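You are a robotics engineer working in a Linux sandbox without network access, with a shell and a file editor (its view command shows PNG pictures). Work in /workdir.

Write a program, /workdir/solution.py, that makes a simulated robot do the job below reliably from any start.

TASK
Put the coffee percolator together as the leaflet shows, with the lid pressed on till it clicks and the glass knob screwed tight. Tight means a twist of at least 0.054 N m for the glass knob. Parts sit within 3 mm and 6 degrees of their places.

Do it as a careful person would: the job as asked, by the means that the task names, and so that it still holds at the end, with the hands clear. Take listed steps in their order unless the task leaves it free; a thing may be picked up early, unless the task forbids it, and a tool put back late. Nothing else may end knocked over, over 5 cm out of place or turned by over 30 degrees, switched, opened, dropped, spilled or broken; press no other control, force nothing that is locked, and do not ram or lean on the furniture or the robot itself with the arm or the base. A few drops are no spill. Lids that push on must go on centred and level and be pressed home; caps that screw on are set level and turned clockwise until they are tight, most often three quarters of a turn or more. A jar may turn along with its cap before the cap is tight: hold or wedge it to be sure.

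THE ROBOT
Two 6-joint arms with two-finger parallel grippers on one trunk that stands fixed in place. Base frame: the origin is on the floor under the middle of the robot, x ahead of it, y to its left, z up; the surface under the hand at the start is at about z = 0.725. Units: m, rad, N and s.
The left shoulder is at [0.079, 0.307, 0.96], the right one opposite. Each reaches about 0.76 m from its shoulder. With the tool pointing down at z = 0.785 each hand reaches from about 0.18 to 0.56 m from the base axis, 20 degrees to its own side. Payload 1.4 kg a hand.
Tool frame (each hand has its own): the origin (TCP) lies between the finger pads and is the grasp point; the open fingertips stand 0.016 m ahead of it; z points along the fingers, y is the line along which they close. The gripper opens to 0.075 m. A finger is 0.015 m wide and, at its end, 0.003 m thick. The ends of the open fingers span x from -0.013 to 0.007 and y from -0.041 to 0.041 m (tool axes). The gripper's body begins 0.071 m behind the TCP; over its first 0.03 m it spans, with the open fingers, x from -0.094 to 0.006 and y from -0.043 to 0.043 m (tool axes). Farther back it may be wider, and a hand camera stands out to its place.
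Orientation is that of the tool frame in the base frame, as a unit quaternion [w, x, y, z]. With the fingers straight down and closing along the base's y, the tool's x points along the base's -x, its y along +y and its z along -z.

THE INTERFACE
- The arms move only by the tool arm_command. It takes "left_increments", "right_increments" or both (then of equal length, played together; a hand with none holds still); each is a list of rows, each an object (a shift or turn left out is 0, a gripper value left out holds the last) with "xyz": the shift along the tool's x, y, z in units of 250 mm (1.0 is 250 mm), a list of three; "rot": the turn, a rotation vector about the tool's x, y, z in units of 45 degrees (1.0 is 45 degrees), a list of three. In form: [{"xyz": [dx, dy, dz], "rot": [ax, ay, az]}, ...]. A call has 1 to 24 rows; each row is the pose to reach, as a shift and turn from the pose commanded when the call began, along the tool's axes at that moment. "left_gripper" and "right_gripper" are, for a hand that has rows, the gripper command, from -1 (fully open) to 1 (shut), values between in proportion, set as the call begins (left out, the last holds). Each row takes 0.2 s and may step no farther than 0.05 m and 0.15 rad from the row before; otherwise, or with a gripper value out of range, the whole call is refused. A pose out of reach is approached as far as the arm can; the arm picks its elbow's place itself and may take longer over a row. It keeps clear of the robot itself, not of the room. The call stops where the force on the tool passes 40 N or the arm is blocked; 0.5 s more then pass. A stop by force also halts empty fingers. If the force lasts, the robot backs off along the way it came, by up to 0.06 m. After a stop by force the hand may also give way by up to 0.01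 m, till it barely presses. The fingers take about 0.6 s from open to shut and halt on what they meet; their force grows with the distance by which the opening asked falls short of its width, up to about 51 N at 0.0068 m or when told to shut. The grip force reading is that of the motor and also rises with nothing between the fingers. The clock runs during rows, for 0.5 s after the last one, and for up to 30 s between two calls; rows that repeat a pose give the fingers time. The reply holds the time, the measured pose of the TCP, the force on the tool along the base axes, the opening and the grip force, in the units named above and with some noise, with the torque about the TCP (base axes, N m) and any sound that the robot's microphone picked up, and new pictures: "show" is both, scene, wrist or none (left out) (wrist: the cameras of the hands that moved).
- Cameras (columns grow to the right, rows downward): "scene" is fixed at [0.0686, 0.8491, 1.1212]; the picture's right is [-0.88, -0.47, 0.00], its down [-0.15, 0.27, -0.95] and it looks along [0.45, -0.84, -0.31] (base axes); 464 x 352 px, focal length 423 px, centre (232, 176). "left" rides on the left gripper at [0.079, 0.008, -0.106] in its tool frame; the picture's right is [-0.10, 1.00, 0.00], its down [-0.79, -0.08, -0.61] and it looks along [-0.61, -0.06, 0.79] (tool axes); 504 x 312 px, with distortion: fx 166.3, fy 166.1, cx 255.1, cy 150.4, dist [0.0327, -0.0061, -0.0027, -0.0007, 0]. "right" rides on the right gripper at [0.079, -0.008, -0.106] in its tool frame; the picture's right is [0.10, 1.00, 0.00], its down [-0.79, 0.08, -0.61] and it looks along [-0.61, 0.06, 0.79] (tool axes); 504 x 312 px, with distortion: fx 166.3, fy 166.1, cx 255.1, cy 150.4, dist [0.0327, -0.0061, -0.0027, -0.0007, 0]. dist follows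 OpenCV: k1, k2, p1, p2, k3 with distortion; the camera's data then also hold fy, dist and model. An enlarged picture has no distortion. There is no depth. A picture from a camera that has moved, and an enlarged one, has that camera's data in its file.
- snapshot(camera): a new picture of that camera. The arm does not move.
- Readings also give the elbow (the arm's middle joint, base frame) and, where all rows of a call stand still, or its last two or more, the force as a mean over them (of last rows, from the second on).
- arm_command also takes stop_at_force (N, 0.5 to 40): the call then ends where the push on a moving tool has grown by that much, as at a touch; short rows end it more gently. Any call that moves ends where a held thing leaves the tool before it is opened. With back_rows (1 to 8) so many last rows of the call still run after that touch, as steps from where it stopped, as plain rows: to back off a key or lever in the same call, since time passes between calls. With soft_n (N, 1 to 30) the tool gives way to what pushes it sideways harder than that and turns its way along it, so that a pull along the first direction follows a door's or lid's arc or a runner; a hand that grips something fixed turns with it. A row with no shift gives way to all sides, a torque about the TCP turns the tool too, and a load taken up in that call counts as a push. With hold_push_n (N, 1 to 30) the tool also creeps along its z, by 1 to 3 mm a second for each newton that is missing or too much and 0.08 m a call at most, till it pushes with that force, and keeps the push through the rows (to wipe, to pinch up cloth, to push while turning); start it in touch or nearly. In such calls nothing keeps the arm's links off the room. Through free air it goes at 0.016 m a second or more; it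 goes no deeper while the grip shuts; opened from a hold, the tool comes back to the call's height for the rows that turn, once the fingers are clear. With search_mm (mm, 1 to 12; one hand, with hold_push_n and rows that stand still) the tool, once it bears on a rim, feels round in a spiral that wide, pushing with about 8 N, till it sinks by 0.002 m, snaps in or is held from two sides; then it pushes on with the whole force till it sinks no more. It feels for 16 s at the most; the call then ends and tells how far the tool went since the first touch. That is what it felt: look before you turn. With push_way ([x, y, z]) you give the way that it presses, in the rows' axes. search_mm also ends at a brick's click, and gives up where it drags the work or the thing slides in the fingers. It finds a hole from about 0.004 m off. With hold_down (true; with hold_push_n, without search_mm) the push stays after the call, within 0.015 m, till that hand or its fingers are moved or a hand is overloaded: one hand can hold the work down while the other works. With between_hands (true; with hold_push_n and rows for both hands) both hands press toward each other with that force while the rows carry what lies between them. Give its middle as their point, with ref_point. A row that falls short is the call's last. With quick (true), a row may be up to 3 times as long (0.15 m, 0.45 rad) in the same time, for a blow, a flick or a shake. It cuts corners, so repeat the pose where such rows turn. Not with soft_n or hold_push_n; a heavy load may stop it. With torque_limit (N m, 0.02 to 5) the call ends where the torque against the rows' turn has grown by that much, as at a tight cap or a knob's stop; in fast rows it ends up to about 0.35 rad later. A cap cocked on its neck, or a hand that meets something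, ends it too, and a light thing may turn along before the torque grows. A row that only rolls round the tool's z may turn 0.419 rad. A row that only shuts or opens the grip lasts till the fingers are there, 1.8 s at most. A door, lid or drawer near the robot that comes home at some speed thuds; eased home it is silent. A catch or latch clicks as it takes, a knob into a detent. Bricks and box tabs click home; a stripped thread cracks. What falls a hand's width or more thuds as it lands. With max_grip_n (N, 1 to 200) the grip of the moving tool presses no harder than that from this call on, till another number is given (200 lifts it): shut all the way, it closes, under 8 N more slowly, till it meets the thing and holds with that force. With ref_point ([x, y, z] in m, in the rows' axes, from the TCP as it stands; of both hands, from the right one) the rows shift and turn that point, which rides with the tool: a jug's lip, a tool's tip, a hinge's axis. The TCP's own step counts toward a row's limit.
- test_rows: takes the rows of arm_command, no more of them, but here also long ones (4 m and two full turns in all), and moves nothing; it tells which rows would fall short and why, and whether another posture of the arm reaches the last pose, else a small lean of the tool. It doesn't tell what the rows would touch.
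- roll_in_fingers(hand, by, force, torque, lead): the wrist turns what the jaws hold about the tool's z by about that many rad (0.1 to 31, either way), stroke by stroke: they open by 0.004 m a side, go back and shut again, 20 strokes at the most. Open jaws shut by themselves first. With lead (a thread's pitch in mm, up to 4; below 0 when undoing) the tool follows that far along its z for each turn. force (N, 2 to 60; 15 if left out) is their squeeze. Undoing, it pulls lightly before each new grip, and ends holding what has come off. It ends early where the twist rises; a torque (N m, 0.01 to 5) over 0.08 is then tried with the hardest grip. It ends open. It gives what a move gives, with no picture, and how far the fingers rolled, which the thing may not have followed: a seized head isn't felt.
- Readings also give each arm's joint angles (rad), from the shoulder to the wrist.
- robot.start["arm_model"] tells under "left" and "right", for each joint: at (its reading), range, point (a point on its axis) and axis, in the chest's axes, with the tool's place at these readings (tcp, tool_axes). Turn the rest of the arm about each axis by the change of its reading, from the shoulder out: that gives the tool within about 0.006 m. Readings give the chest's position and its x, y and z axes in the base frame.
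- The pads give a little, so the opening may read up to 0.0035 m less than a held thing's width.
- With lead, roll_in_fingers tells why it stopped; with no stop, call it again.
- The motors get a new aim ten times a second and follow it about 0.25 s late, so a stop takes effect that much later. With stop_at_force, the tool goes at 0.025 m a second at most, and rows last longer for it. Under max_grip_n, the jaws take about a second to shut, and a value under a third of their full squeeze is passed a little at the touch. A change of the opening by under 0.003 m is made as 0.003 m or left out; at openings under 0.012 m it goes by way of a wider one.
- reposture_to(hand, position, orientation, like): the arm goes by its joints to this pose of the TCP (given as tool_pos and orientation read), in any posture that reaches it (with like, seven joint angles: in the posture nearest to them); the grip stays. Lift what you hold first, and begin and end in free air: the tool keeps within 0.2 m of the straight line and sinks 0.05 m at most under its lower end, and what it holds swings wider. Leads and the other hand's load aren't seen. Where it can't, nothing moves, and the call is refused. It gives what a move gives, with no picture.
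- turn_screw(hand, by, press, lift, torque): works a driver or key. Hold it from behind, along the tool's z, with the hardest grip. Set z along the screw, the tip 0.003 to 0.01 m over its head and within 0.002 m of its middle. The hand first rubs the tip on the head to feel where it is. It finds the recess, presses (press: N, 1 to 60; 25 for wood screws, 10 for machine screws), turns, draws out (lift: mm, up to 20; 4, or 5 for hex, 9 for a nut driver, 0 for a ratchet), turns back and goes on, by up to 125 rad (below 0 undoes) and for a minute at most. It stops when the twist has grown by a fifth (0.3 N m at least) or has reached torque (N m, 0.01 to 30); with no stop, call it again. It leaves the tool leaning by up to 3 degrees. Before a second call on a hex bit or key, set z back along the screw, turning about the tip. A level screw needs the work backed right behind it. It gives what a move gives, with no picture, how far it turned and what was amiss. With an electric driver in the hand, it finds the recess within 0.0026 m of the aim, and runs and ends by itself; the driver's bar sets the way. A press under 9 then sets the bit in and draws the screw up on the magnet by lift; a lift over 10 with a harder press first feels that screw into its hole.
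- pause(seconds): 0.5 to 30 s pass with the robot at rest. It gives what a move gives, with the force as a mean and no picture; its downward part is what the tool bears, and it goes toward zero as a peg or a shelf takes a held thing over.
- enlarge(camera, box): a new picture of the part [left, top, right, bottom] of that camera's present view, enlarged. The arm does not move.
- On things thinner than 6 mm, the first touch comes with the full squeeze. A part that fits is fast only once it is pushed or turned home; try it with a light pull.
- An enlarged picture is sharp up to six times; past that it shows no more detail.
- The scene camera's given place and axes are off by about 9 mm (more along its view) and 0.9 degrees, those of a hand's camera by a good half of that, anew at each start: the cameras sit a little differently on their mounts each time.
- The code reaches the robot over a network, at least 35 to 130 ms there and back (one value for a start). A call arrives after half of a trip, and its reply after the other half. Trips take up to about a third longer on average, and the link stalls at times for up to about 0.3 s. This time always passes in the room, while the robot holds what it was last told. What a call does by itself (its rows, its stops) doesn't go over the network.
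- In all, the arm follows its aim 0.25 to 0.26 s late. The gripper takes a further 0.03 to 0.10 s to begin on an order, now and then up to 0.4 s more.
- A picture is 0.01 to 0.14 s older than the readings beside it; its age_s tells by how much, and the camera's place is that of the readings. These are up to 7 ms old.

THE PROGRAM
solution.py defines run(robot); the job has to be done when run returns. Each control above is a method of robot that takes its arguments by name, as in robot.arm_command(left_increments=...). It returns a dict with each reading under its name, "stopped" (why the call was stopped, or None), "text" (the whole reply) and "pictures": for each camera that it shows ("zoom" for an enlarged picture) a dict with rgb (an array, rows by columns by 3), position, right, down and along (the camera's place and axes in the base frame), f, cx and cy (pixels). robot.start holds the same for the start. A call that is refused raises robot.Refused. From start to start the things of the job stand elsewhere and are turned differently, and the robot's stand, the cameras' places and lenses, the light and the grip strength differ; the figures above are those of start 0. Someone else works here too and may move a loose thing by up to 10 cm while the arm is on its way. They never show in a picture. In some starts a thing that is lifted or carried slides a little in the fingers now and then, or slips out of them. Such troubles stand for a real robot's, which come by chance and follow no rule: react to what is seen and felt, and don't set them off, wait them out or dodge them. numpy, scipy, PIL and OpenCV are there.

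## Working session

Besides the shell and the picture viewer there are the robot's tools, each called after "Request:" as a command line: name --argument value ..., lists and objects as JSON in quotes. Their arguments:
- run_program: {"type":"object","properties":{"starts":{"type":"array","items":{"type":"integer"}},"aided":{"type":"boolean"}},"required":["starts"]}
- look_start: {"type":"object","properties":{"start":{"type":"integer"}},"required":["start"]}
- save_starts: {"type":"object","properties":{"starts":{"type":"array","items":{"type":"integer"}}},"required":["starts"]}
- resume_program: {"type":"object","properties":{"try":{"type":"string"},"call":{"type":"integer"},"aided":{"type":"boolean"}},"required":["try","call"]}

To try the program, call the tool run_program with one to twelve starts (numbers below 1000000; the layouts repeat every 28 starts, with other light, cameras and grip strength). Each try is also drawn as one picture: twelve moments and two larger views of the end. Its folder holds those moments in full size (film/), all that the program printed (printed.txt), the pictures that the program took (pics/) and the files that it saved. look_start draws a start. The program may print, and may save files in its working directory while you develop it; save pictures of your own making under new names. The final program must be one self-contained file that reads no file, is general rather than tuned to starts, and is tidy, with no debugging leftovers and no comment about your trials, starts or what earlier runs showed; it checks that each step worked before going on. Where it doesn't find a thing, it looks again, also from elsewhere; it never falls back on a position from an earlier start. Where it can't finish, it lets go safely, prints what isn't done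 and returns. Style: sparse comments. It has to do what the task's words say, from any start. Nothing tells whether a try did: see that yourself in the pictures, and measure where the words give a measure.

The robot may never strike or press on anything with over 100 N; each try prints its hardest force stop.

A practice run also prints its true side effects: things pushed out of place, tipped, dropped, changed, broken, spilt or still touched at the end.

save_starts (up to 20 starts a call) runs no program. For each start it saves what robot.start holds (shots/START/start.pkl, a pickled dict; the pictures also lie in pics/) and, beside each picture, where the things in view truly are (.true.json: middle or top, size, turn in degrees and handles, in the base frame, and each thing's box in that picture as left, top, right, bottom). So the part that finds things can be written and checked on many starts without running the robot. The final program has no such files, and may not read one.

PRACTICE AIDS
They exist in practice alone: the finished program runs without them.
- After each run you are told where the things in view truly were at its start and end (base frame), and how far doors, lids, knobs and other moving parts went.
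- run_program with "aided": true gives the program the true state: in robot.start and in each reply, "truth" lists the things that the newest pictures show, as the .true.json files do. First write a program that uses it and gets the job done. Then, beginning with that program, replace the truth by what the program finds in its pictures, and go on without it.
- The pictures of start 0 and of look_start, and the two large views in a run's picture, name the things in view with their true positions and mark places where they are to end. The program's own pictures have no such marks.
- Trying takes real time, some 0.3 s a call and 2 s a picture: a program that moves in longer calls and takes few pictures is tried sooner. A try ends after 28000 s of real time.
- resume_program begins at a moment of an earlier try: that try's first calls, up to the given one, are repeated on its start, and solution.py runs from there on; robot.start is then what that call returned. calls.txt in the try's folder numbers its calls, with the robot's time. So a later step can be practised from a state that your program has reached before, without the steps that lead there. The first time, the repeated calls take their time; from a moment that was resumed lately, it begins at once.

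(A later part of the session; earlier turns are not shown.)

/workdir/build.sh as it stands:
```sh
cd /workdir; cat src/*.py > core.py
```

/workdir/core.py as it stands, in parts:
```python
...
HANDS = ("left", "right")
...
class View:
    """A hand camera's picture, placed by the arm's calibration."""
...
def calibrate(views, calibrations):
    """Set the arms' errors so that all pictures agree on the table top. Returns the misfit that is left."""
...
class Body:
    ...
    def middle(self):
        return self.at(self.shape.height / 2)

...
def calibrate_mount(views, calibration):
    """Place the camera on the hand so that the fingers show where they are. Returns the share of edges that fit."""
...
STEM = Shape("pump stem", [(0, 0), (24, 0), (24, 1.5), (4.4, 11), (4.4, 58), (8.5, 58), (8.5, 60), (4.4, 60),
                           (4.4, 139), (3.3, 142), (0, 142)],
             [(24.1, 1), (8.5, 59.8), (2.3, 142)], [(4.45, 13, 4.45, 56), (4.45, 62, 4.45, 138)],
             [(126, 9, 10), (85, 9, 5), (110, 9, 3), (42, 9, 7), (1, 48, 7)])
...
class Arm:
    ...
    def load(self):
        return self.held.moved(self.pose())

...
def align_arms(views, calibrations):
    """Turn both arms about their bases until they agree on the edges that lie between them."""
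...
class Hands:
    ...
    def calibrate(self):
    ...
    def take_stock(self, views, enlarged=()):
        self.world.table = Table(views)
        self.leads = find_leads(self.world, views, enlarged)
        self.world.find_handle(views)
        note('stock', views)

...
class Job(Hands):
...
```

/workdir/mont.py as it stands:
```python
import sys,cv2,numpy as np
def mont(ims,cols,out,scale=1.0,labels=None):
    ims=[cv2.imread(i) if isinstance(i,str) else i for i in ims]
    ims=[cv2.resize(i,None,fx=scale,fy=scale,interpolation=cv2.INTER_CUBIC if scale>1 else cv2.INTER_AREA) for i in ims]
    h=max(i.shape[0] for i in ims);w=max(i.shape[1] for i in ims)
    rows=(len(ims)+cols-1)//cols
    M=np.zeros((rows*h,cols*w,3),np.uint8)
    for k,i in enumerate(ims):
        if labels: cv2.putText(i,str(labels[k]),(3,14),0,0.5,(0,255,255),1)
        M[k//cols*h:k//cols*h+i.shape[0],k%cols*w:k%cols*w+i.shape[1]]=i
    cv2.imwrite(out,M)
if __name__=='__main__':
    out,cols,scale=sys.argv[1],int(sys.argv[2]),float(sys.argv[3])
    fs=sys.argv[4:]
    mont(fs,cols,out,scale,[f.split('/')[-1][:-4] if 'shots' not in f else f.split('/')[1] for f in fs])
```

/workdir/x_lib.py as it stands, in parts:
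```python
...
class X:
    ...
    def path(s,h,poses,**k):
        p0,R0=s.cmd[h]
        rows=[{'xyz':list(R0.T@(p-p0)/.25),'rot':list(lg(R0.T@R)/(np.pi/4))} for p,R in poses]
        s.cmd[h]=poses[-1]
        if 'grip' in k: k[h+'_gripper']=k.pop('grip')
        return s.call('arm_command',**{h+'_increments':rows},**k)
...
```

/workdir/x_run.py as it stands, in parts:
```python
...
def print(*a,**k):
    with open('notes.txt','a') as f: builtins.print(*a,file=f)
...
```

```bash
cd /workdir; cat src/h_job.py; cat src/c1b_mount.py; sed -n 60,165p src/a_base.py
```

```text
# ---------------------------------------------------------------- assembly

class Job(Hands):
    def __init__(self, robot):
        super().__init__(robot)
        self.over_pot = False  # whether the part in work may have been left in the pot
        self.turned = 0.0
        self.stops = 0  # strokes in a row that the torque has ended
        self.tight = False

    def register(self, arm, also=(), shift=4 * MM, whole=False):
        """A picture of the pot or of its mouth, which also tells exactly where this hand is beside the pot."""
        pot = self.world.pot
        rim = pot.at(POT.height) + 0.05 * level(np.arange(12) * np.pi / 6)
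        view = arm.zoom(np.vstack([pot.hull() if whole else rim - 0.02 * UP, rim, pot.top, *also]), shift + 3 * MM)
        covers = self.world.around(POT) + ([self.left.load()] if self.left.held else [])
        seen = locate([pot], [view], Doubt(shift, 1 + 100 * shift if whole else 0.04, 0.4 * shift), covers)
        note('pot', arm.hand, view, seen, pot)
        if seen.score < 0.38:
            raise Trouble("the pot is not where it was seen")
        if arm is self.left:
            self.world.move_pot((seen.top - pot.top) * [1, 1, 0])
        R = swing(seen.axis, UP)
        arm.correct(Pose(self.world.pot.top - R @ seen.top, R))
        view.place()
        return view

    def both_views(self, also=(), afresh=False):
        """One picture from the working hand and one from the side."""
        if afresh:
            self.register(self.left, shift=0.02, whole=True)
            mouth = self.world.pot.at(0.15)
            goal, _ = self.world.viewpoint(self.right, mouth, 0.31, 64, POT, ahead=(14, 20), turned=0.15)
            if norm(self.right.pose().p - goal.p) > 0.05:
                self.travel(self.right, goal)
                self.right.grip(OPEN)
            self.register(self.right, shift=0.02, whole=True)
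        return [self.register(arm, also) for arm in self.arms]

    def find_stem(self, views):
        guess = self.world.bodies[STEM]
        covers = self.world.around(STEM) + ([self.left.load()] if self.left.held else [])
        stem = follow_up(guess, views, Doubt(0.8 * MM, 0.5, MM), Doubt(4 * MM, 3, MM), covers)
        note('stem', '', views, stem, guess)
        if stem.score > 0.35:
            self.world.bodies[STEM] = stem

    def measure(self, afresh=False):
        views = self.both_views([self.left.load().hull()], afresh)
        self.check_hold(self.left, views)
        if self.left.held.shape is SPRING or (self.left.held.shape in THREADED and self.height() > 0.162):
            self.find_stem(views)

    def height(self):
        return (self.left.load().p - self.world.pot.p)[2]

    def miss(self):
        """How far the held part's foot is off the pot's middle, or off the stem's tip that it has yet to pass."""
        over_tip = self.left.held.shape in THREADED and self.height() > STEM_TIP - 8 * MM
        return (self.left.load().p - (self.world.bodies[STEM].top if over_tip else self.world.pot.p)) * [1, 1, 0]

    def stage(self, shape):
        """Hold the part over the pot and measure it from two sides."""
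        arm = self.left
        if not self.world.in_pot(arm.load().middle):
            arm.move_on()
        pose = self.best_pose(arm, arm.held, [self.world.seat(shape, STAGE[shape] - SEAT[shape])], arm.gap(), back=0)
        self.travel(arm, pose)
        self.over_pot = True
        self.measure(afresh=True)

    def centre(self, height, tolerance):
        arm = self.left
        foot = Body(arm.held.shape, arm.load().p - self.miss() + (height - self.height()) * UP)
        arm.settle(bring(arm.pose(), arm.load(), foot), tolerance, 8 * MM, arm.held.p)

    def aim(self, height, tolerance=0.7 * MM):
        """Centre the held part, upright and with its foot at this height, until the pictures agree."""
        arm = self.left
        for k in range(7):
            self.centre(height, 0.8 * tolerance)
            if arm.held.shape is STEM:
                self.register(arm, whole=True)
            else:
                self.measure()
            note('aim', self.miss()[:2] * 1000, (self.height() - height) * 1000, arm.load().tilt)
            centred = norm(self.miss()) < tolerance + 0.1 * MM * k
            if centred and abs(self.height() - height) < 2 * MM and arm.load().tilt < 2:
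                return
        if norm(self.miss()) > 2.5 * MM:
            raise Trouble(f"the {arm.held.shape.name} could not be centred")

    def lower(self, height, step):
        """Go down step by step. Where the part meets something, ease off and return False."""
        arm = self.left
        start, drop = arm.pose(), self.height() - height
        for depth in np.linspace(0, drop, int(abs(drop) / step) + 2)[1:]:
            arm.move(shifted(start, -depth * UP), 3 * MM)
            lag = arm.pose().p - start.p + depth * UP
            if norm(lag) > 4.5 * MM:
                note('blocked', self.height() * 1000, lag * 1000, arm.reading('ft_force'))
                arm.move(shifted(arm.pose(), (abs(lag[2]) + MM) * UP), 3 * MM)
                return False
        return True

    def enter(self, over, inside, limit):
        """Aim at one height and go down to another, until the part is seen to have got below the limit."""
        arm = self.left
        for _ in range(4):
            self.aim(over)
            self.lower(inside, 6 * MM)
            self.measure()
            note('entered', self.height() * 1000, self.miss()[:2] * 1000, arm.load().tilt)
            upright = arm.load().tilt < (8 if arm.held.shape is SPRING else 4)
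            if upright and self.height() < limit and norm(self.miss()) < 4.5 * MM:
                return
            self.raise_load(arm)
            self.measure(afresh=True)
        raise Trouble(f"the {arm.held.shape.name} does not go in")

    def depth(self):
        """The lowest that the held part's foot can go while the opened fingers stay clear."""
        arm, shape = self.left, self.left.held.shape
        heights = SEAT[shape] + np.arange(0, 0.07, MM)
        middles, radii = hand_balls(arm.gap() + 0.009)
        points = carried(arm.pose(), middles) + (heights - self.height())[:, None, None] * UP
        walls = [self.world.pot] + [self.world.bodies[s] for s in self.world.fitted if s is BASKET]
        return heights[np.argmax(np.min([gap_to(body, points, radii) for body in walls], 0) > 2 * MM)]

    def stand_stem(self):
        """Hold the stem's base just over the well in the pot's floor, into which it settles when let go."""
        self.centre(STAGE[STEM], 2 * MM)
        for height, tolerance in ((0.08, 2 * MM), (0.02, 2 * MM), (SEAT[STEM] + 5 * MM, 0.5 * MM)):
            if not self.lower(height, 8 * MM):
                return
            self.aim(height, tolerance)

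    def thread(self):
        """Pass the held part over the stem's tip and down to its seat."""
        shape = self.left.held.shape
        self.enter(STEM_TIP + (7 if shape is SPRING else 5) * MM, STEM_TIP - 13 * MM, STEM_TIP - 8 * MM)
        depth = max(self.depth(), SEAT[shape] + 2.5 * MM)
        if self.lower(depth, 8 * MM):
            self.centre(depth, 0.6 * MM)

    def press_lid(self):
        arm = self.left
        self.enter(0.141, 0.133, 0.1362)
        arm.press(2)
        for force in (16, 21, 27):
            sound = str(arm.press(force, 14, self.bearing()).get("heard"))
            clicked = "snap" in sound or "click" in sound
            if clicked:
                break
        arm.press(2, 20, self.bearing())
        if not clicked:
            self.check_hold(arm)
            if self.height() > SEAT[LID] + 2 * MM:
                raise Trouble("the lid does not click")

    def bearing(self):
        """The way to push on the pot: the soft arm gives way outward, so the push leans inward."""
        return unit(-UP - 0.42 * level(heading("left", self.world.pot.p)))

    def look_in_pot(self, shape):
        """The part as it lies at or over its seat, or None."""
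        self.travel(self.left, self.world.viewpoint(self.left, self.world.pot.at(0.12), 0.21, 25, POT)[0])
        self.world.bodies.pop(shape, None)
        views = self.both_views([self.world.seat(shape).hull()], afresh=True)
        heights = np.arange(0, STAGE[shape] - SEAT[shape], 8 * MM)[:1 if shape is STEM else 9]
        guesses = [self.world.seat(shape, over) for over in heights]
        doubt = Doubt({STEM: 3, SPRING: 0.6}.get(shape, 1.5) * MM, 3, 3 * MM)
        body = locate(guesses, views, doubt, self.world.around(shape))
        note('seated', '', views, body, guesses[0])
        if body.score < SEEN + 0.1:
            return None
        self.world.bodies[shape] = body
        if shape in THREADED:
            self.find_stem(views)
        return body

    def is_seated(self, body):
        aside, over, tilt = {STEM: (2.5, 3, 1.2), SPRING: (5, 15, 15)}.get(body.shape, (3, 3.5, 6))
        off = (body.middle - self.world.seat(body.shape).middle) / MM
        return norm(off[:2]) < aside and abs(off[2]) < over and body.tilt < tilt

    def install(self, shape, attempt):
        """Fit one part; where it ends askew in the pot, take it up and fit it again."""
        if shape in self.world.fitted:
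            return
        body = self.look_in_pot(shape) if self.over_pot or (attempt in (2, 4) and shape is not KNOB) else None
        for _ in range(4):
            self.over_pot = False
            if body and self.is_seated(body):
                return self.record(shape)
            if body:
                self.pick(self.left, body, 0, 20)
            else:
                self.fetch(shape, 1 + attempt)
            self.stage(shape)
            if shape is KNOB:
                self.enter(0.167, 0.159, 0.1618)
                return self.record(shape)
            if shape is LID:
                self.press_lid()
                self.record(shape)
                self.left.held = None
                return self.withdraw(self.left, self.left.pose())
            self.stand_stem() if shape is STEM else self.thread()
            note('foot', (self.left.load().p - self.world.pot.p) * 1000)
            self.release(self.left)
            body = self.look_in_pot(shape)
            if not body:
                raise Trouble(f"the {shape.name} is not to be seen in the pot")
        raise Trouble(f"the {shape.name} is not in its place")

    def record(self, shape):
        world = self.world
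        world.fitted.append(shape)
        self.over_pot = False
        if shape is LID:
            world.bodies = {s: body for s, body in world.bodies.items() if s not in world.fitted}
            world.bodies[POT] = Body(COVERED, world.pot.p)
        elif shape is not STEM:
            world.bodies[shape] = world.seat(shape)

    def stroke_start(self):
        """The pose in which the handiest clockwise stroke on the knob begins."""
        knob = self.world.seat(KNOB, 2 * MM)
        poses = poses_for(holding(KNOB, 0, 20), knob, 6)
        cost = self.world.rate(self.left, poses, 0.045, knob, back=0)
        start = np.argmin(np.sum([np.roll(cost, k) for k in range(11)], 0))
        return Pose(poses.p[start], poses.R[start])

    def twist(self, degrees, step, **options):
        """Turn the gripped knob clockwise. Returns whether the torque stopped it."""
        arm, start = self.left, self.left.pose()
        path = [arm.calibration.joints(compose(about(self.world.pot.p, -np.radians(a) * UP), start))
                for a in np.linspace(0, degrees, int(degrees / step) + 1)[1:]]
        stopped = arm.command(arm.rows(path + path[-1:]), **options)["stopped"]
        self.turned -= np.degrees(rotvec(arm.pose().R @ start.R.T)[2])
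        note('twist', self.turned, stopped and stopped[:40], arm.gap(), arm.reading('ft_force'), arm.reading('moment'))
        if stopped and "torque" not in stopped:
            raise Trouble("the hand was stopped on the knob")
        return bool(stopped)

    def stroke(self):
        """Grip the knob, bear down on it to hold the pot, and turn. Returns whether it is tight."""
        arm = self.left
        arm.grip(0.046)
        arm.move(self.stroke_start())
        self.register(arm)
        arm.settle(self.stroke_start(), 0.8 * MM)
        arm.grip(0, 30)
        if abs(arm.gap() - 0.03) > 3 * MM:
            if arm.gap() < 0.02:
                self.world.fitted.remove(KNOB)
            raise Trouble("the grip on the knob missed")
        arm.move(shifted(arm.pose(), 5 * MM * self.bearing()))
        if not self.twist(60, 6, torque_limit=TORQUE):
            self.stops = 0
            return False
        # A stop by torque springs back a little, so the last turn is a plain one, in which the pot slips.
        self.twist(10, 2)
        self.rig.call("pause", seconds=1.5)
        note('proof', arm.reading('moment'))
        self.stops += 1
        return arm.reading("moment")[2] > 0.8 * TORQUE or self.stops > 1

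    def screw_knob(self, attempt):
        arm = self.left
        self.install(KNOB, attempt)
        note('=====', 'screw')
        if arm.held:
            arm.held = None
            arm.press(3)
            self.twist(30, 6)
        else:
            self.travel(arm, shifted(self.stroke_start(), 0.04 * UP))
            self.register(arm, shift=0.02, whole=True)
        self.tight = any(self.stroke() for _ in range(20))
        if not self.tight:
            raise Trouble("the knob does not get tight")


# ---------------------------------------------------------------- calibration of a camera's mount

# A finger's outline as its camera sees it (mm, y from the pad's face): along the pad, and along the back.
FINGER_OUTLINE = ([(6.7, 0.1, 16), (-4.1, 0.1, 16), (-15.3, 0.1, 4), (-23, 0.1, -8), (-31.9, 0.1, -24)],
                  [(6.7, 0.1, 16), (6.7, 2.9, 16), (6.7, 5, 4), (6.7, 7.75, -11.25), (6.7, 13.5, -25),
                   (6.7, 18.9, -38)])


def finger_outline(view):
    lines = [(MM * np.array(line) + [0, view.gap / 2, 0]) * [1, side, 1] for line in FINGER_OUTLINE for side in (-1, 1)]
    pieces = [(a, b) for line in lines for a, b in zip(line, line[1:])]
    points = np.vstack([np.linspace(a, b, 9)[1:-1] for a, b in pieces])
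    tangents = np.repeat([unit(b - a) for a, b in pieces], 7, 0)
    return view.tool.p + points @ view.tool.R.T, tangents @ view.tool.R.T


def calibrate_mount(views, calibration):
    """Place the camera on the hand so that the fingers show where they are. Returns the share of edges that fit."""
    def place(x):
        calibration.values[9:] = Calibration.SPREAD[9:] * x
        for v in views:
            v.place()

    place(np.zeros(6))
    shifts = lattice([15 * MM] * 3, MM)
    scores = sum(sweep(v, edge_field(v, 3), *finger_outline(v), shifts @ v.tool.R.T) for v in views)
    x = np.r_[0, 0, 0, -shifts[scores.argmax()] / Calibration.SPREAD[12:]]
    for reach in (12, 8, 6, 4, 3, 2.5, 2.5):
        place(x)
        edges = [find_edges(v, *finger_outline(v), reach, max(1, reach / 5)) for v in views]
        uv, n, offset, strength = (np.concatenate(column) for column in zip(*edges))
        J = []
        for e in 0.01 * np.eye(6):
            place(x + e)
            J.append(((np.vstack([v.project(finger_outline(v)[0]) for v in views]) - uv) * n).sum(1) / 0.01)
        J, step = np.array(J).T, np.zeros(6)
        for _ in range(4):
            w = 0.3 * strength / ((0.25 * reach) ** 2 + (offset - J @ step) ** 2)
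            step = np.linalg.solve(J.T @ (J * w[:, None]) + np.eye(6), J.T @ (w * offset) - x)
        x += step
    place(x)
    return np.mean(strength * np.exp(-(offset / 1.5) ** 2))
    return Pose(a.p + b.p @ a.R.T, a.R @ b.R)


def carried(poses, points):
    return poses.p[..., None, :] + points @ np.swapaxes(poses.R, -1, -2)


def invert(a):
    return Pose(-a.p @ a.R, a.R.T)


def shifted(a, by):
    return Pose(a.p + by, a.R)


def about(point, spin):
    """The motion that turns things about this point."""
    return Pose(point - turn(spin) @ point, turn(spin))


def tool_axes(way, pitch, roll=0.0):
    """Fingers down, leaning by pitch (degrees) toward this way (rad)."""
    return (turn(np.multiply.outer(way, UP)) @ turn(np.multiply.outer(np.radians(180 - pitch), [0, 1, 0]))
            @ turn(UP * np.radians(roll)))


def combinations(*values):
    return [v.ravel() for v in np.meshgrid(*values, indexing="ij")]


# ---------------------------------------------------------------- kinematics

SHOULDER = {"left": np.array([0.06, 0.3, 0.96]), "right": np.array([0.06, -0.3, 0.96])}
OFFSET, UPPER, FORE, CRANK, WRIST = 0.02, 0.264, 0.2522, 0.2402, 0.074
HAND = np.array([0.0443, 0.0, 0.1662])
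LOW = np.array([-1.7, -1.2, 0.55, -1.536, 0.1, -2.059])
HIGH = np.array([1.7, 2.059, 2.8, 1.536, 3.04, 2.059])


def heading(hand, p):
    return np.arctan2(p[1] - SHOULDER[hand][1], p[0] - SHOULDER[hand][0])


def forward(hand, q):
    out, side = np.array([np.cos(q[0]), np.sin(q[0]), 0]), np.array([-np.sin(q[0]), np.cos(q[0]), 0])
    upper, fore, wrist = (out * np.sin(t) + UP * np.cos(t) for t in (q[1], q[1] + q[2] - CRANK, q[1] + q[2] + q[3]))
    z = wrist * np.sin(q[4]) - side * np.cos(q[4])
    x = np.cross(side, wrist)
    x = x * np.cos(q[5]) + np.cross(z, x) * np.sin(q[5])
    R = np.stack([x, np.cross(z, x), z], 1)
    return Pose(SHOULDER[hand] + OFFSET * out + UPPER * upper + FORE * fore + WRIST * wrist + R @ HAND, R)


def inverse(hand, pose):
    """Joint angles for one pose or a stack of poses; out of reach, the elbow comes out straight."""
    p, R = pose
    w, z = p - R @ HAND - SHOULDER[hand], R[..., 2]
    yaw = np.arctan2(w[..., 1], w[..., 0])
    out = np.stack([np.cos(yaw), np.sin(yaw), 0 * yaw], -1)
    side = np.cross(UP, out)
    t = np.arctan2(np.sum(z * out, -1), z[..., 2]) % (2 * np.pi)
    r, h = np.sum(w * out, -1) - OFFSET - WRIST * np.sin(t), w[..., 2] - WRIST * np.cos(t)
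    bend = np.arccos(np.clip((r * r + h * h - UPPER ** 2 - FORE ** 2) / (2 * UPPER * FORE), -1, 1))
    lift = np.arctan2(r, h) - np.arctan2(FORE * np.sin(bend), UPPER + FORE * np.cos(bend))
    x = unit(np.cross(side, z))
    roll = np.arctan2(np.sum(np.cross(x, R[..., 0]) * z, -1), np.sum(x * R[..., 0], -1))
    across = np.arccos(np.clip(-np.sum(z * side, -1), -1, 1))
    return np.stack([yaw, lift, bend + CRANK, t - lift - bend - CRANK, across, roll], -1)


def joint_margin(q):
    return np.minimum(q - LOW, HIGH - q).min(-1)


def sag(q):
    """Lever arms of the hand's weight about the three pitch joints."""
    wrist = 0.12 * np.sin(q[..., 1] + q[..., 2] + q[..., 3])
    elbow = wrist + FORE * np.sin(q[..., 1] + q[..., 2] - CRANK)
    return np.stack([0 * wrist, elbow + UPPER * np.sin(q[..., 1]), elbow, wrist, 0 * wrist, 0 * wrist], -1)


class Calibration:
    """How one arm and its camera truly lie: joint offsets, sag, the camera's turn and shift on its mount."""
    MEAN = np.r_[np.zeros(6), 0.04, 0.025, 0.06, np.zeros(6)]
    SPREAD = np.r_[0.02, 0.015, 0.015, 0.04, 0.03, 0.03, [0.015] * 3, [0.006] * 3, [0.005] * 3]

    def __init__(self, hand, mount):
        self.hand, self.given_mount, self.values = hand, mount, self.MEAN.copy()
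        self.local = STILL  # what is left over near the present place of work

    def error(self, q):
        return self.values[:6] + np.r_[0, self.values[6:9], 0, 0] * sag(q)

    def true(self, read):
        q = inverse(self.hand, read)
        rest = compose(invert(forward(self.hand, q)), read)
        return compose(self.local, compose(forward(self.hand, q + self.error(q)), rest))

    def joints(self, true):
        q = inverse(self.hand, compose(invert(self.local), true))
        return q - self.error(q - self.error(q))

    def mount(self):
        """The camera in the tool frame; its turn is taken about the fingertips, which it sees."""
        R = turn(self.values[9:12])
        return compose(Pose(self.values[12:] + TIP - R @ TIP, R), self.given_mount)
```

```bash
cd /workdir; m(){ s=$1; o=$2; shift 2; python3 mont.py /tmp/$o.png 5 0.6 $(for n in "$@"; do ls runs/038_start$s/pics/${n}_*.png; done); }; 
m 17 a 474 477 482 484 493 495 503 507 512 548 551 558 594 597 602 639 642 649 685 688 693 729 733 738 774
m 20 b 268 306 313 319 322 327 330 333 338 371 375 381 385 390 426 431 434 437 440 446 448 454 457 466 500 509 513 516 521 525
m 22 c 140 144 150 239 242 249 345 348 355 446 449 454 554 558 561 564 569 572 578 660 663 668 750 753 758
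m 23 d 051 055 059 064 068 072 078 117 121 124 128 131 135 140 143 148 150 196 200 203 206 210 213 216 220 224 671 675 677 683
```

```text
(no output)
```

View /tmp/a.png

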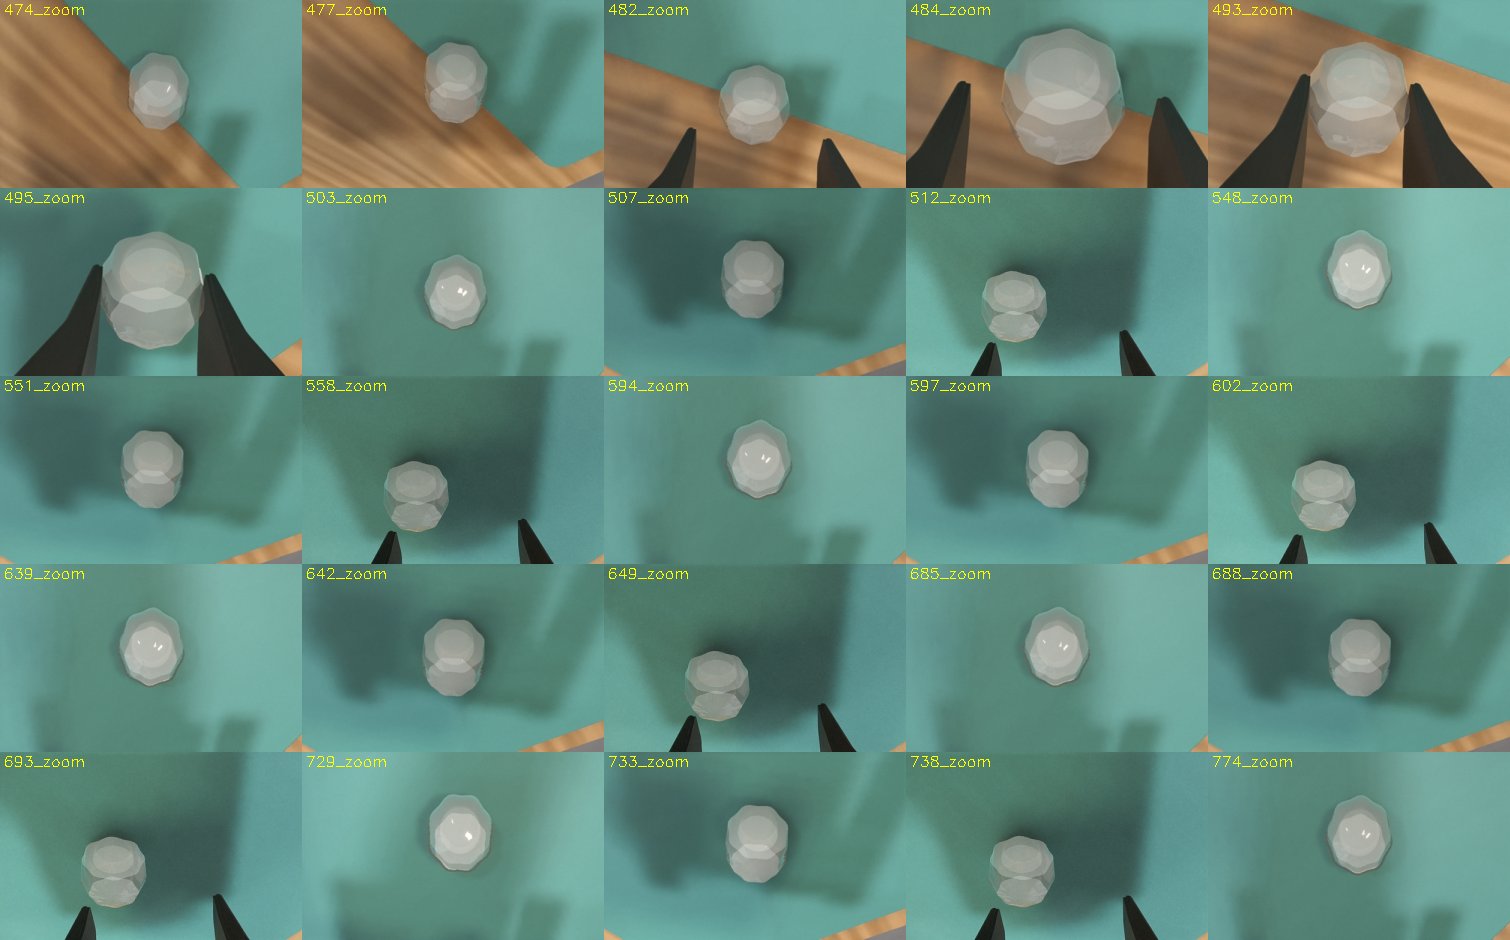

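View /tmp/b.png

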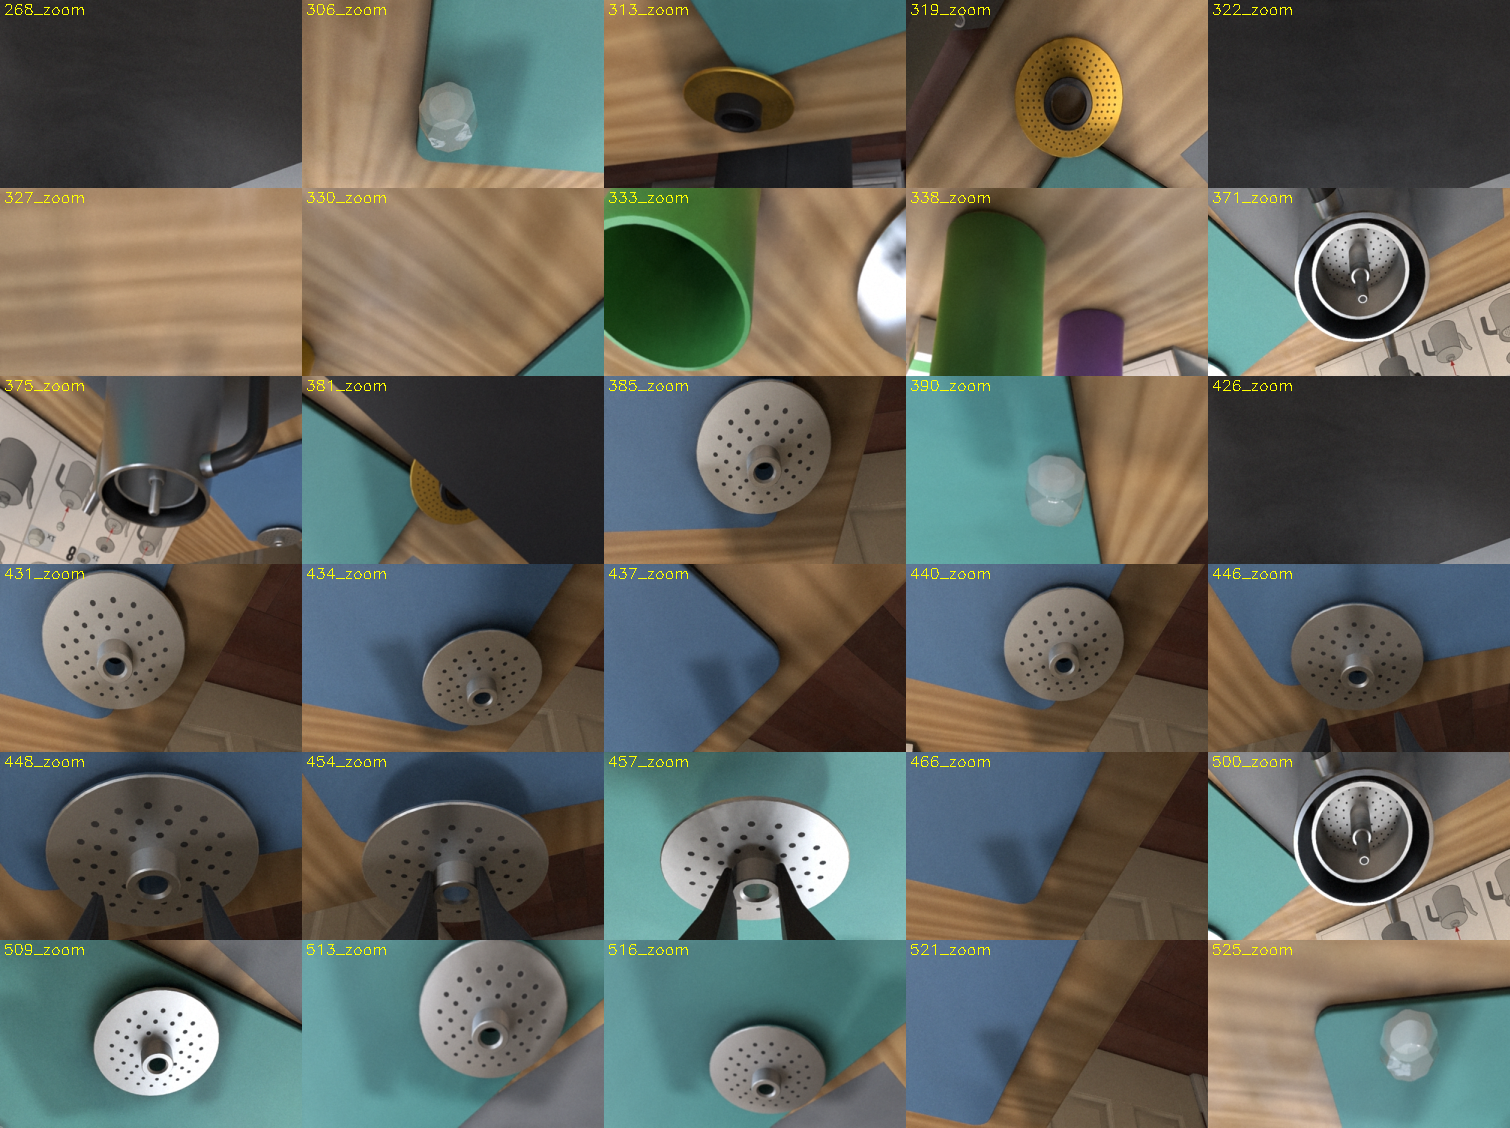

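View /tmp/c.png

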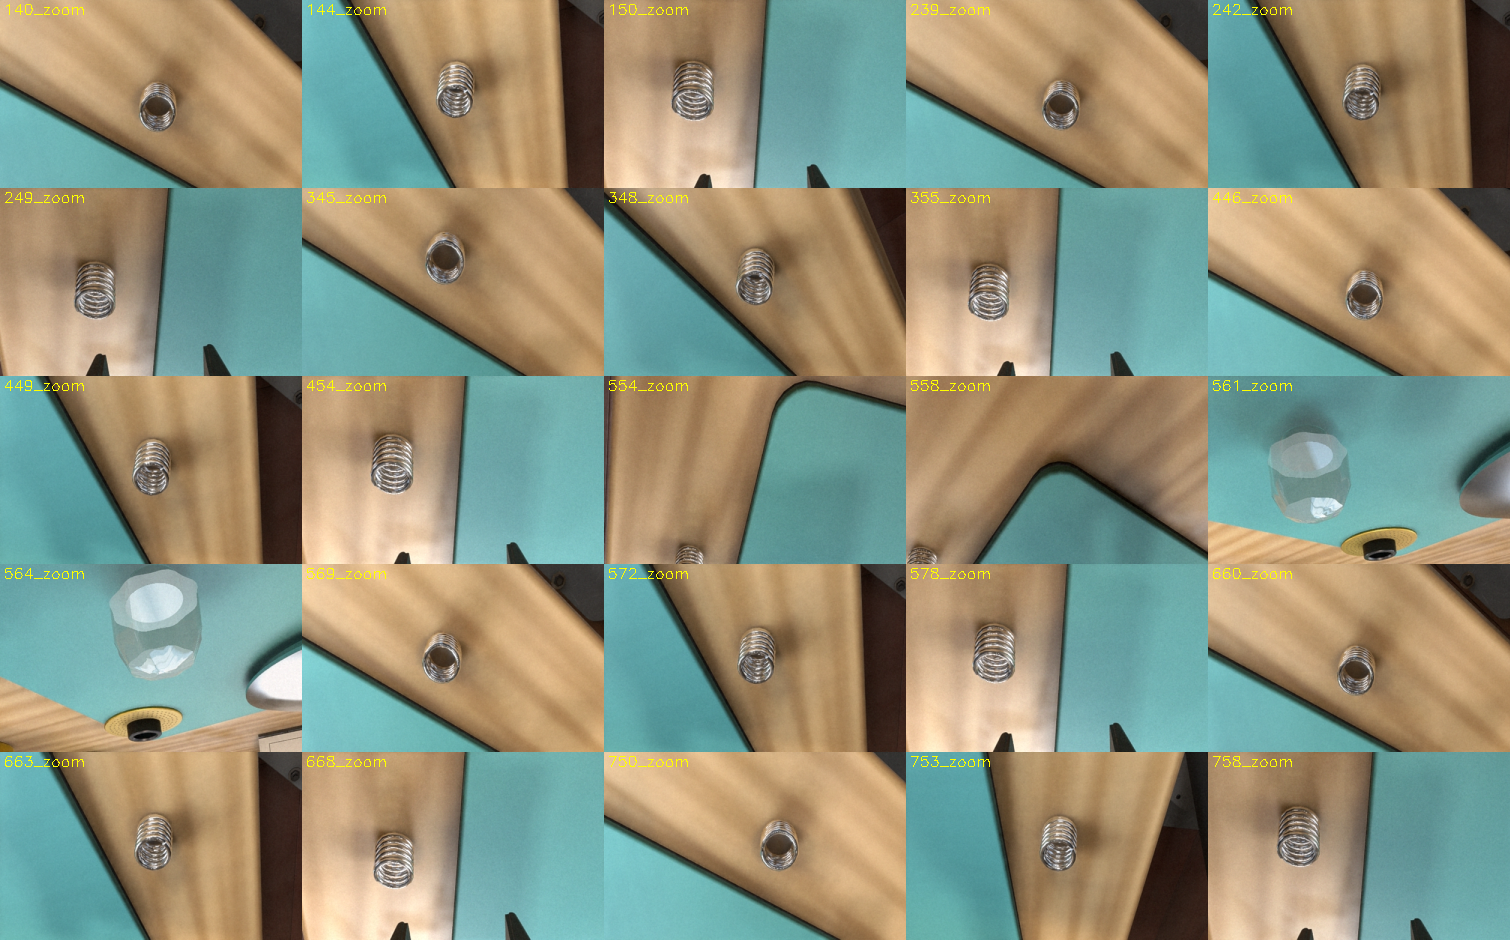

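View /tmp/d.png

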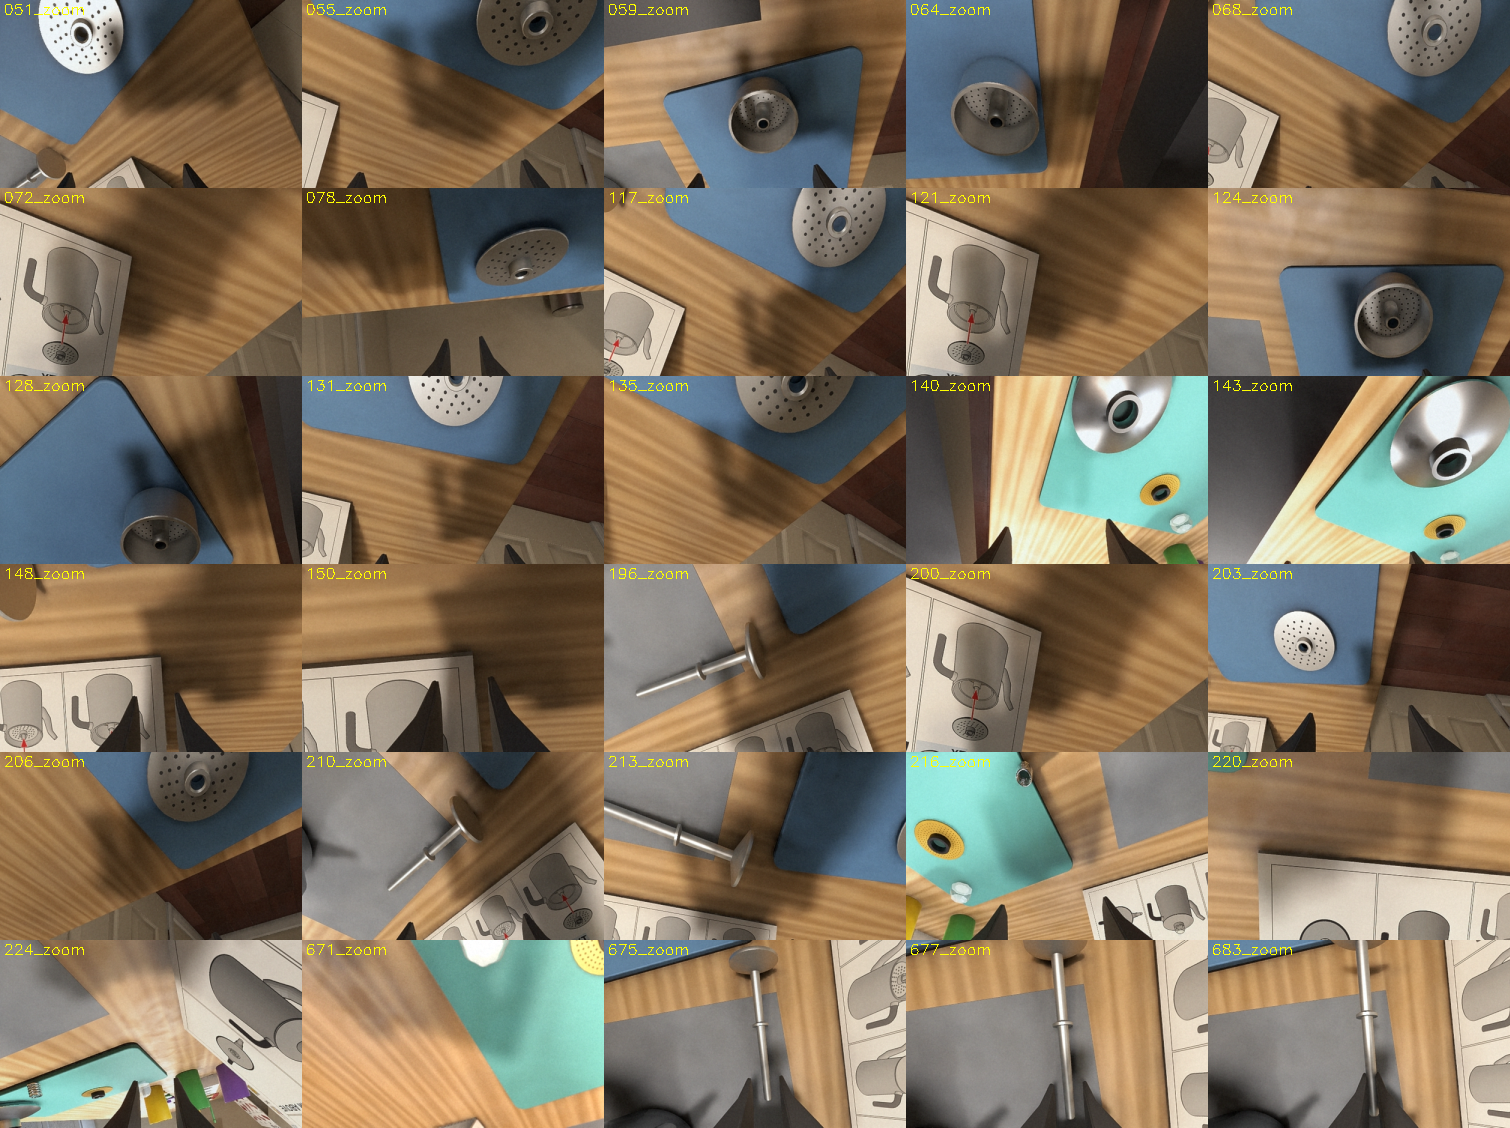

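Request:
save_starts --starts '[17,20,22,23]'

```text
shots/17: start.pkl, pics/000_scene.true.json, pics/000_right.true.json, pics/000_left.true.json
shots/20: start.pkl, pics/000_scene.true.json, pics/000_right.true.json, pics/000_left.true.json
shots/22: start.pkl, pics/000_scene.true.json, pics/000_right.true.json, pics/000_left.true.json
shots/23: start.pkl, pics/000_scene.true.json, pics/000_right.true.json, pics/000_left.true.json
```

```bash
cd /workdir; cat x_data.py; cat > x_off.py <<'E'
from x_run import *
from core import *
import json,glob,core
core.note=lambda *w:None
def pic(run,n,cam=None):
    f=[f for f in glob.glob(f'/workdir/runs/{run}/pics/{n:03d}_*.json') if cam is None or cam in f][0]
    d=json.load(open(f)); d['rgb']=cv2.imread(f[:-4]+'png')[...,::-1].copy(); return d
def names(run): return sorted((int(os.path.basename(f).split('_')[0]),f.split('_')[-1][:-5]) for f in glob.glob(f'/workdir/runs/{run}/pics/*.json'))
class Fake:
    Refused=type('Refused',(Exception,),{})
    def __init__(s,start): s.start=start
def surveys(run):
    L=[x for x in names(run) if x[0] and x[1] in HANDS]
    return [L[k:k+16] for k in range(0,len(L),16)]
def build(run):
    ck=f'/tmp/off_{run}.pkl'
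    if os.path.exists(ck): return pickle.load(open(ck,'rb'))
    st=pickle.load(open(f'/workdir/shots/{run.split("start")[1]}/start.pkl','rb'))
    J=Job(Fake(st)); J.rig.robot=None
    z=[n for n,c in names(run) if c=='zoom'][:4]
    for k,a in enumerate(J.arms):
        print('mount',calibrate_mount([View(pic(run,z[k+2*j]),a.calibration,g) for j,g in enumerate((.03,.06))],a.calibration))
    vs=[View(pic(run,n),J.rig.arms[c].calibration,.075) for n,c in surveys(run)[0]]
    print('misfit',calibrate(vs,[a.calibration for a in J.arms]))
    print([np.degrees(a.calibration.values[:6]).round(1) for a in J.arms])
    align_arms(vs,[a.calibration for a in J.arms])
    print([np.degrees(a.calibration.values[:9]).round(1) for a in J.arms])
    J.take_stock(vs)
    pickle.dump(J,open(ck,'wb')); return J
def survey(J,run,k): return [View(pic(run,n),J.rig.arms[c].calibration,.075) for n,c in surveys(run)[k]]
def zoom(J,run,n,hand,gap=.075): return View(pic(run,n),J.rig.arms[hand].calibration,gap)
if __name__=='__main__':
    for run in sys.argv[1:]:
        J=build(run); print(run)
        for s,L in J.leads.items(): print(' ',s.name,*[f'{b.middle[:2].round(3)} t{b.tilt:.0f} {b.score:.2f}' for b in L[:6 if s is STEM else 2]])
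E
grep -n "^from\|^import" src/a_base.py; ./build.sh
```

```text
from x_dev import *
from core import *
import glob,os
from mont import mont
RUNS=[f'runs/007_start{s}' for s in (28,1,30,3,4,6,7,8,9,11,12,13)]
class Fake:
    def __init__(s,st): s.start=st
def dataset(run,cal='cal.pkl'):
    L=load(run); rig=Rig(Fake(L[0][2])); out=[]; truth={}
    if cal and os.path.exists(run+'/'+cal):
        for h,v in pickle.load(open(run+'/'+cal,'rb')).items(): rig.arms[h].calibration.values=v
    for n,k,r,tag in L:
        for t in r.get('truth') or []: truth[t['name']]=t
        if 'left_tool_pos' in r: rig.reply=r
        if n in('snapshot','enlarge') and k['camera']!='scene':
            h=k['camera']; v=rig.arms[h].view(r['pictures']['zoom' if n=='enlarge' else h]); v.tag=tag; v.hand=h
            v.truth={s:truth.get(l) for s,l in NAMES.items()}; out.append(v)
    return rig,out
SH=dict(pot=POT,stem=STEM,spring=SPRING,basket=BASKET,disc=DISC,plate=PLATE,lid=LID,knob=KNOB)
def draw(v,bodies,scale=1.,gain=True,others=()):
    im=v.rgb[...,::-1].copy()
    if gain: im=(255*(im/255.)**.7).astype(np.uint8)
    im=cv2.resize(im,None,fx=scale,fy=scale,interpolation=cv2.INTER_CUBIC)
    for b in bodies:
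        for u in (v.project(b.outline(v,others)[0])+.5)*scale-.5: cv2.circle(im,(int(u[0]*16),int(u[1]*16)),16,(0,0,255),-1,cv2.LINE_AA,4)
    return im
def tbody(n,T):
    s=SH[n]; ax=-UP if T['tilt']>170 else UP
    return Body(s,np.array(T['centre'])-ax*s.height/2,ax)
2:from collections import namedtuple
3:from contextlib import suppress
4:from copy import copy
6:import cv2
7:import numpy as np
8:from scipy.linalg import block_diag
9:from scipy.spatial.transform import Rotation
```

```bash
cd /workdir; export OMP_NUM_THREADS=1; (timeout 200 python3 x_off.py 038_start23 038_start17 > /tmp/o1.txt 2>&1 &  timeout 200 python3 x_off.py 038_start20 038_start22 > /tmp/o2.txt 2>&1; wait); cat /tmp/o1.txt /tmp/o2.txt; ls runs/*/views.pkl | wc -l; grep -h "sight left" runs/0[23]*/notes.txt | awk '{print}' | sed 's/.*sight//' | awk '{gsub(/[\[\]]/," "); d=sqrt($6*$6+$7*$7); if (d>12) print}' | head -40
```

```text
46
 left knob sc 0.62 d  12.  -6.4 -1.7  da 3.1 tilt 90.5
 left knob sc 0.41 d  -15.5  -8.5  -4.9  da 3.1 tilt 3.1
 left knob sc 0.53 d   -0.7 -12.6 -10.4  da 1.4 tilt 1.4
 left knob sc 0.34 d   -2.2 -14.1  -1.   da 2.1 tilt 90.1
 left knob sc 0.34 d    0.  -15.9  -0.3  da 6.5 tilt 87.1
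 left knob sc 0.33 d   9.4 -9.6 -5.4  da 0.4 tilt 87.4
 left knob sc 0.33 d   11.2 -10.3  -5.1  da 2.6 tilt 86.0
 left lid sc 0.20 d    0.6 -29.1   2.2  da 1.2 tilt 1.0
 left knob sc 0.25 d  27.3 -2.7  9.9  da 1.8 tilt 89.7
 left knob sc 0.50 d  11.6 -9.3 -6.5  da 3.6 tilt 90.1
 left spring sc 0.72 d   9.5 -7.8 -8.2  da 3.3 tilt 89.8
 left knob sc 0.69 d    6.8  10.5 -12.7  da 2.1 tilt 2.1
 left basket sc 0.12 d  -17.1  24.3  -2.9  da 0.8 tilt 0.4
 left disc sc 0.68 d  43.6  3.9  8.6  da 2.4 tilt 2.7
 left knob sc 0.58 d  11.7 -4.2 -7.3  da 2.3 tilt 2.3
 left lid sc 0.12 d  -2.1 30.4  6.7  da 3.8 tilt 4.3
 left spring sc 0.77 d   10.2 -13.4  -3.8  da 1.8 tilt 1.8
 left spring sc 0.83 d   -3.7 -15.1  -4.2  da 3.7 tilt 88.2
 left spring sc 0.80 d    4.6 -21.1  -7.6  da 6.2 tilt 88.7
 left spring sc 0.82 d   -8.1 -11.7  -4.4  da 8.5 tilt 88.5
 left spring sc 0.84 d  -11.1 -15.8  -3.6  da 0.6 tilt 89.8
 left spring sc 0.85 d   -8.5 -11.2  -3.6  da 1.0 tilt 89.9
 left knob sc 0.61 d    3.3 -11.7   3.8  da 1.7 tilt 90.3
 left spring sc 0.77 d    3.  -15.8  -7.7  da 1.1 tilt 1.1
 left spring sc 0.78 d   -0.  -14.2 -11.6  da 3.7 tilt 88.7
 left spring sc 0.82 d   -2.1 -11.9  -5.   da 2.0 tilt 88.3
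```

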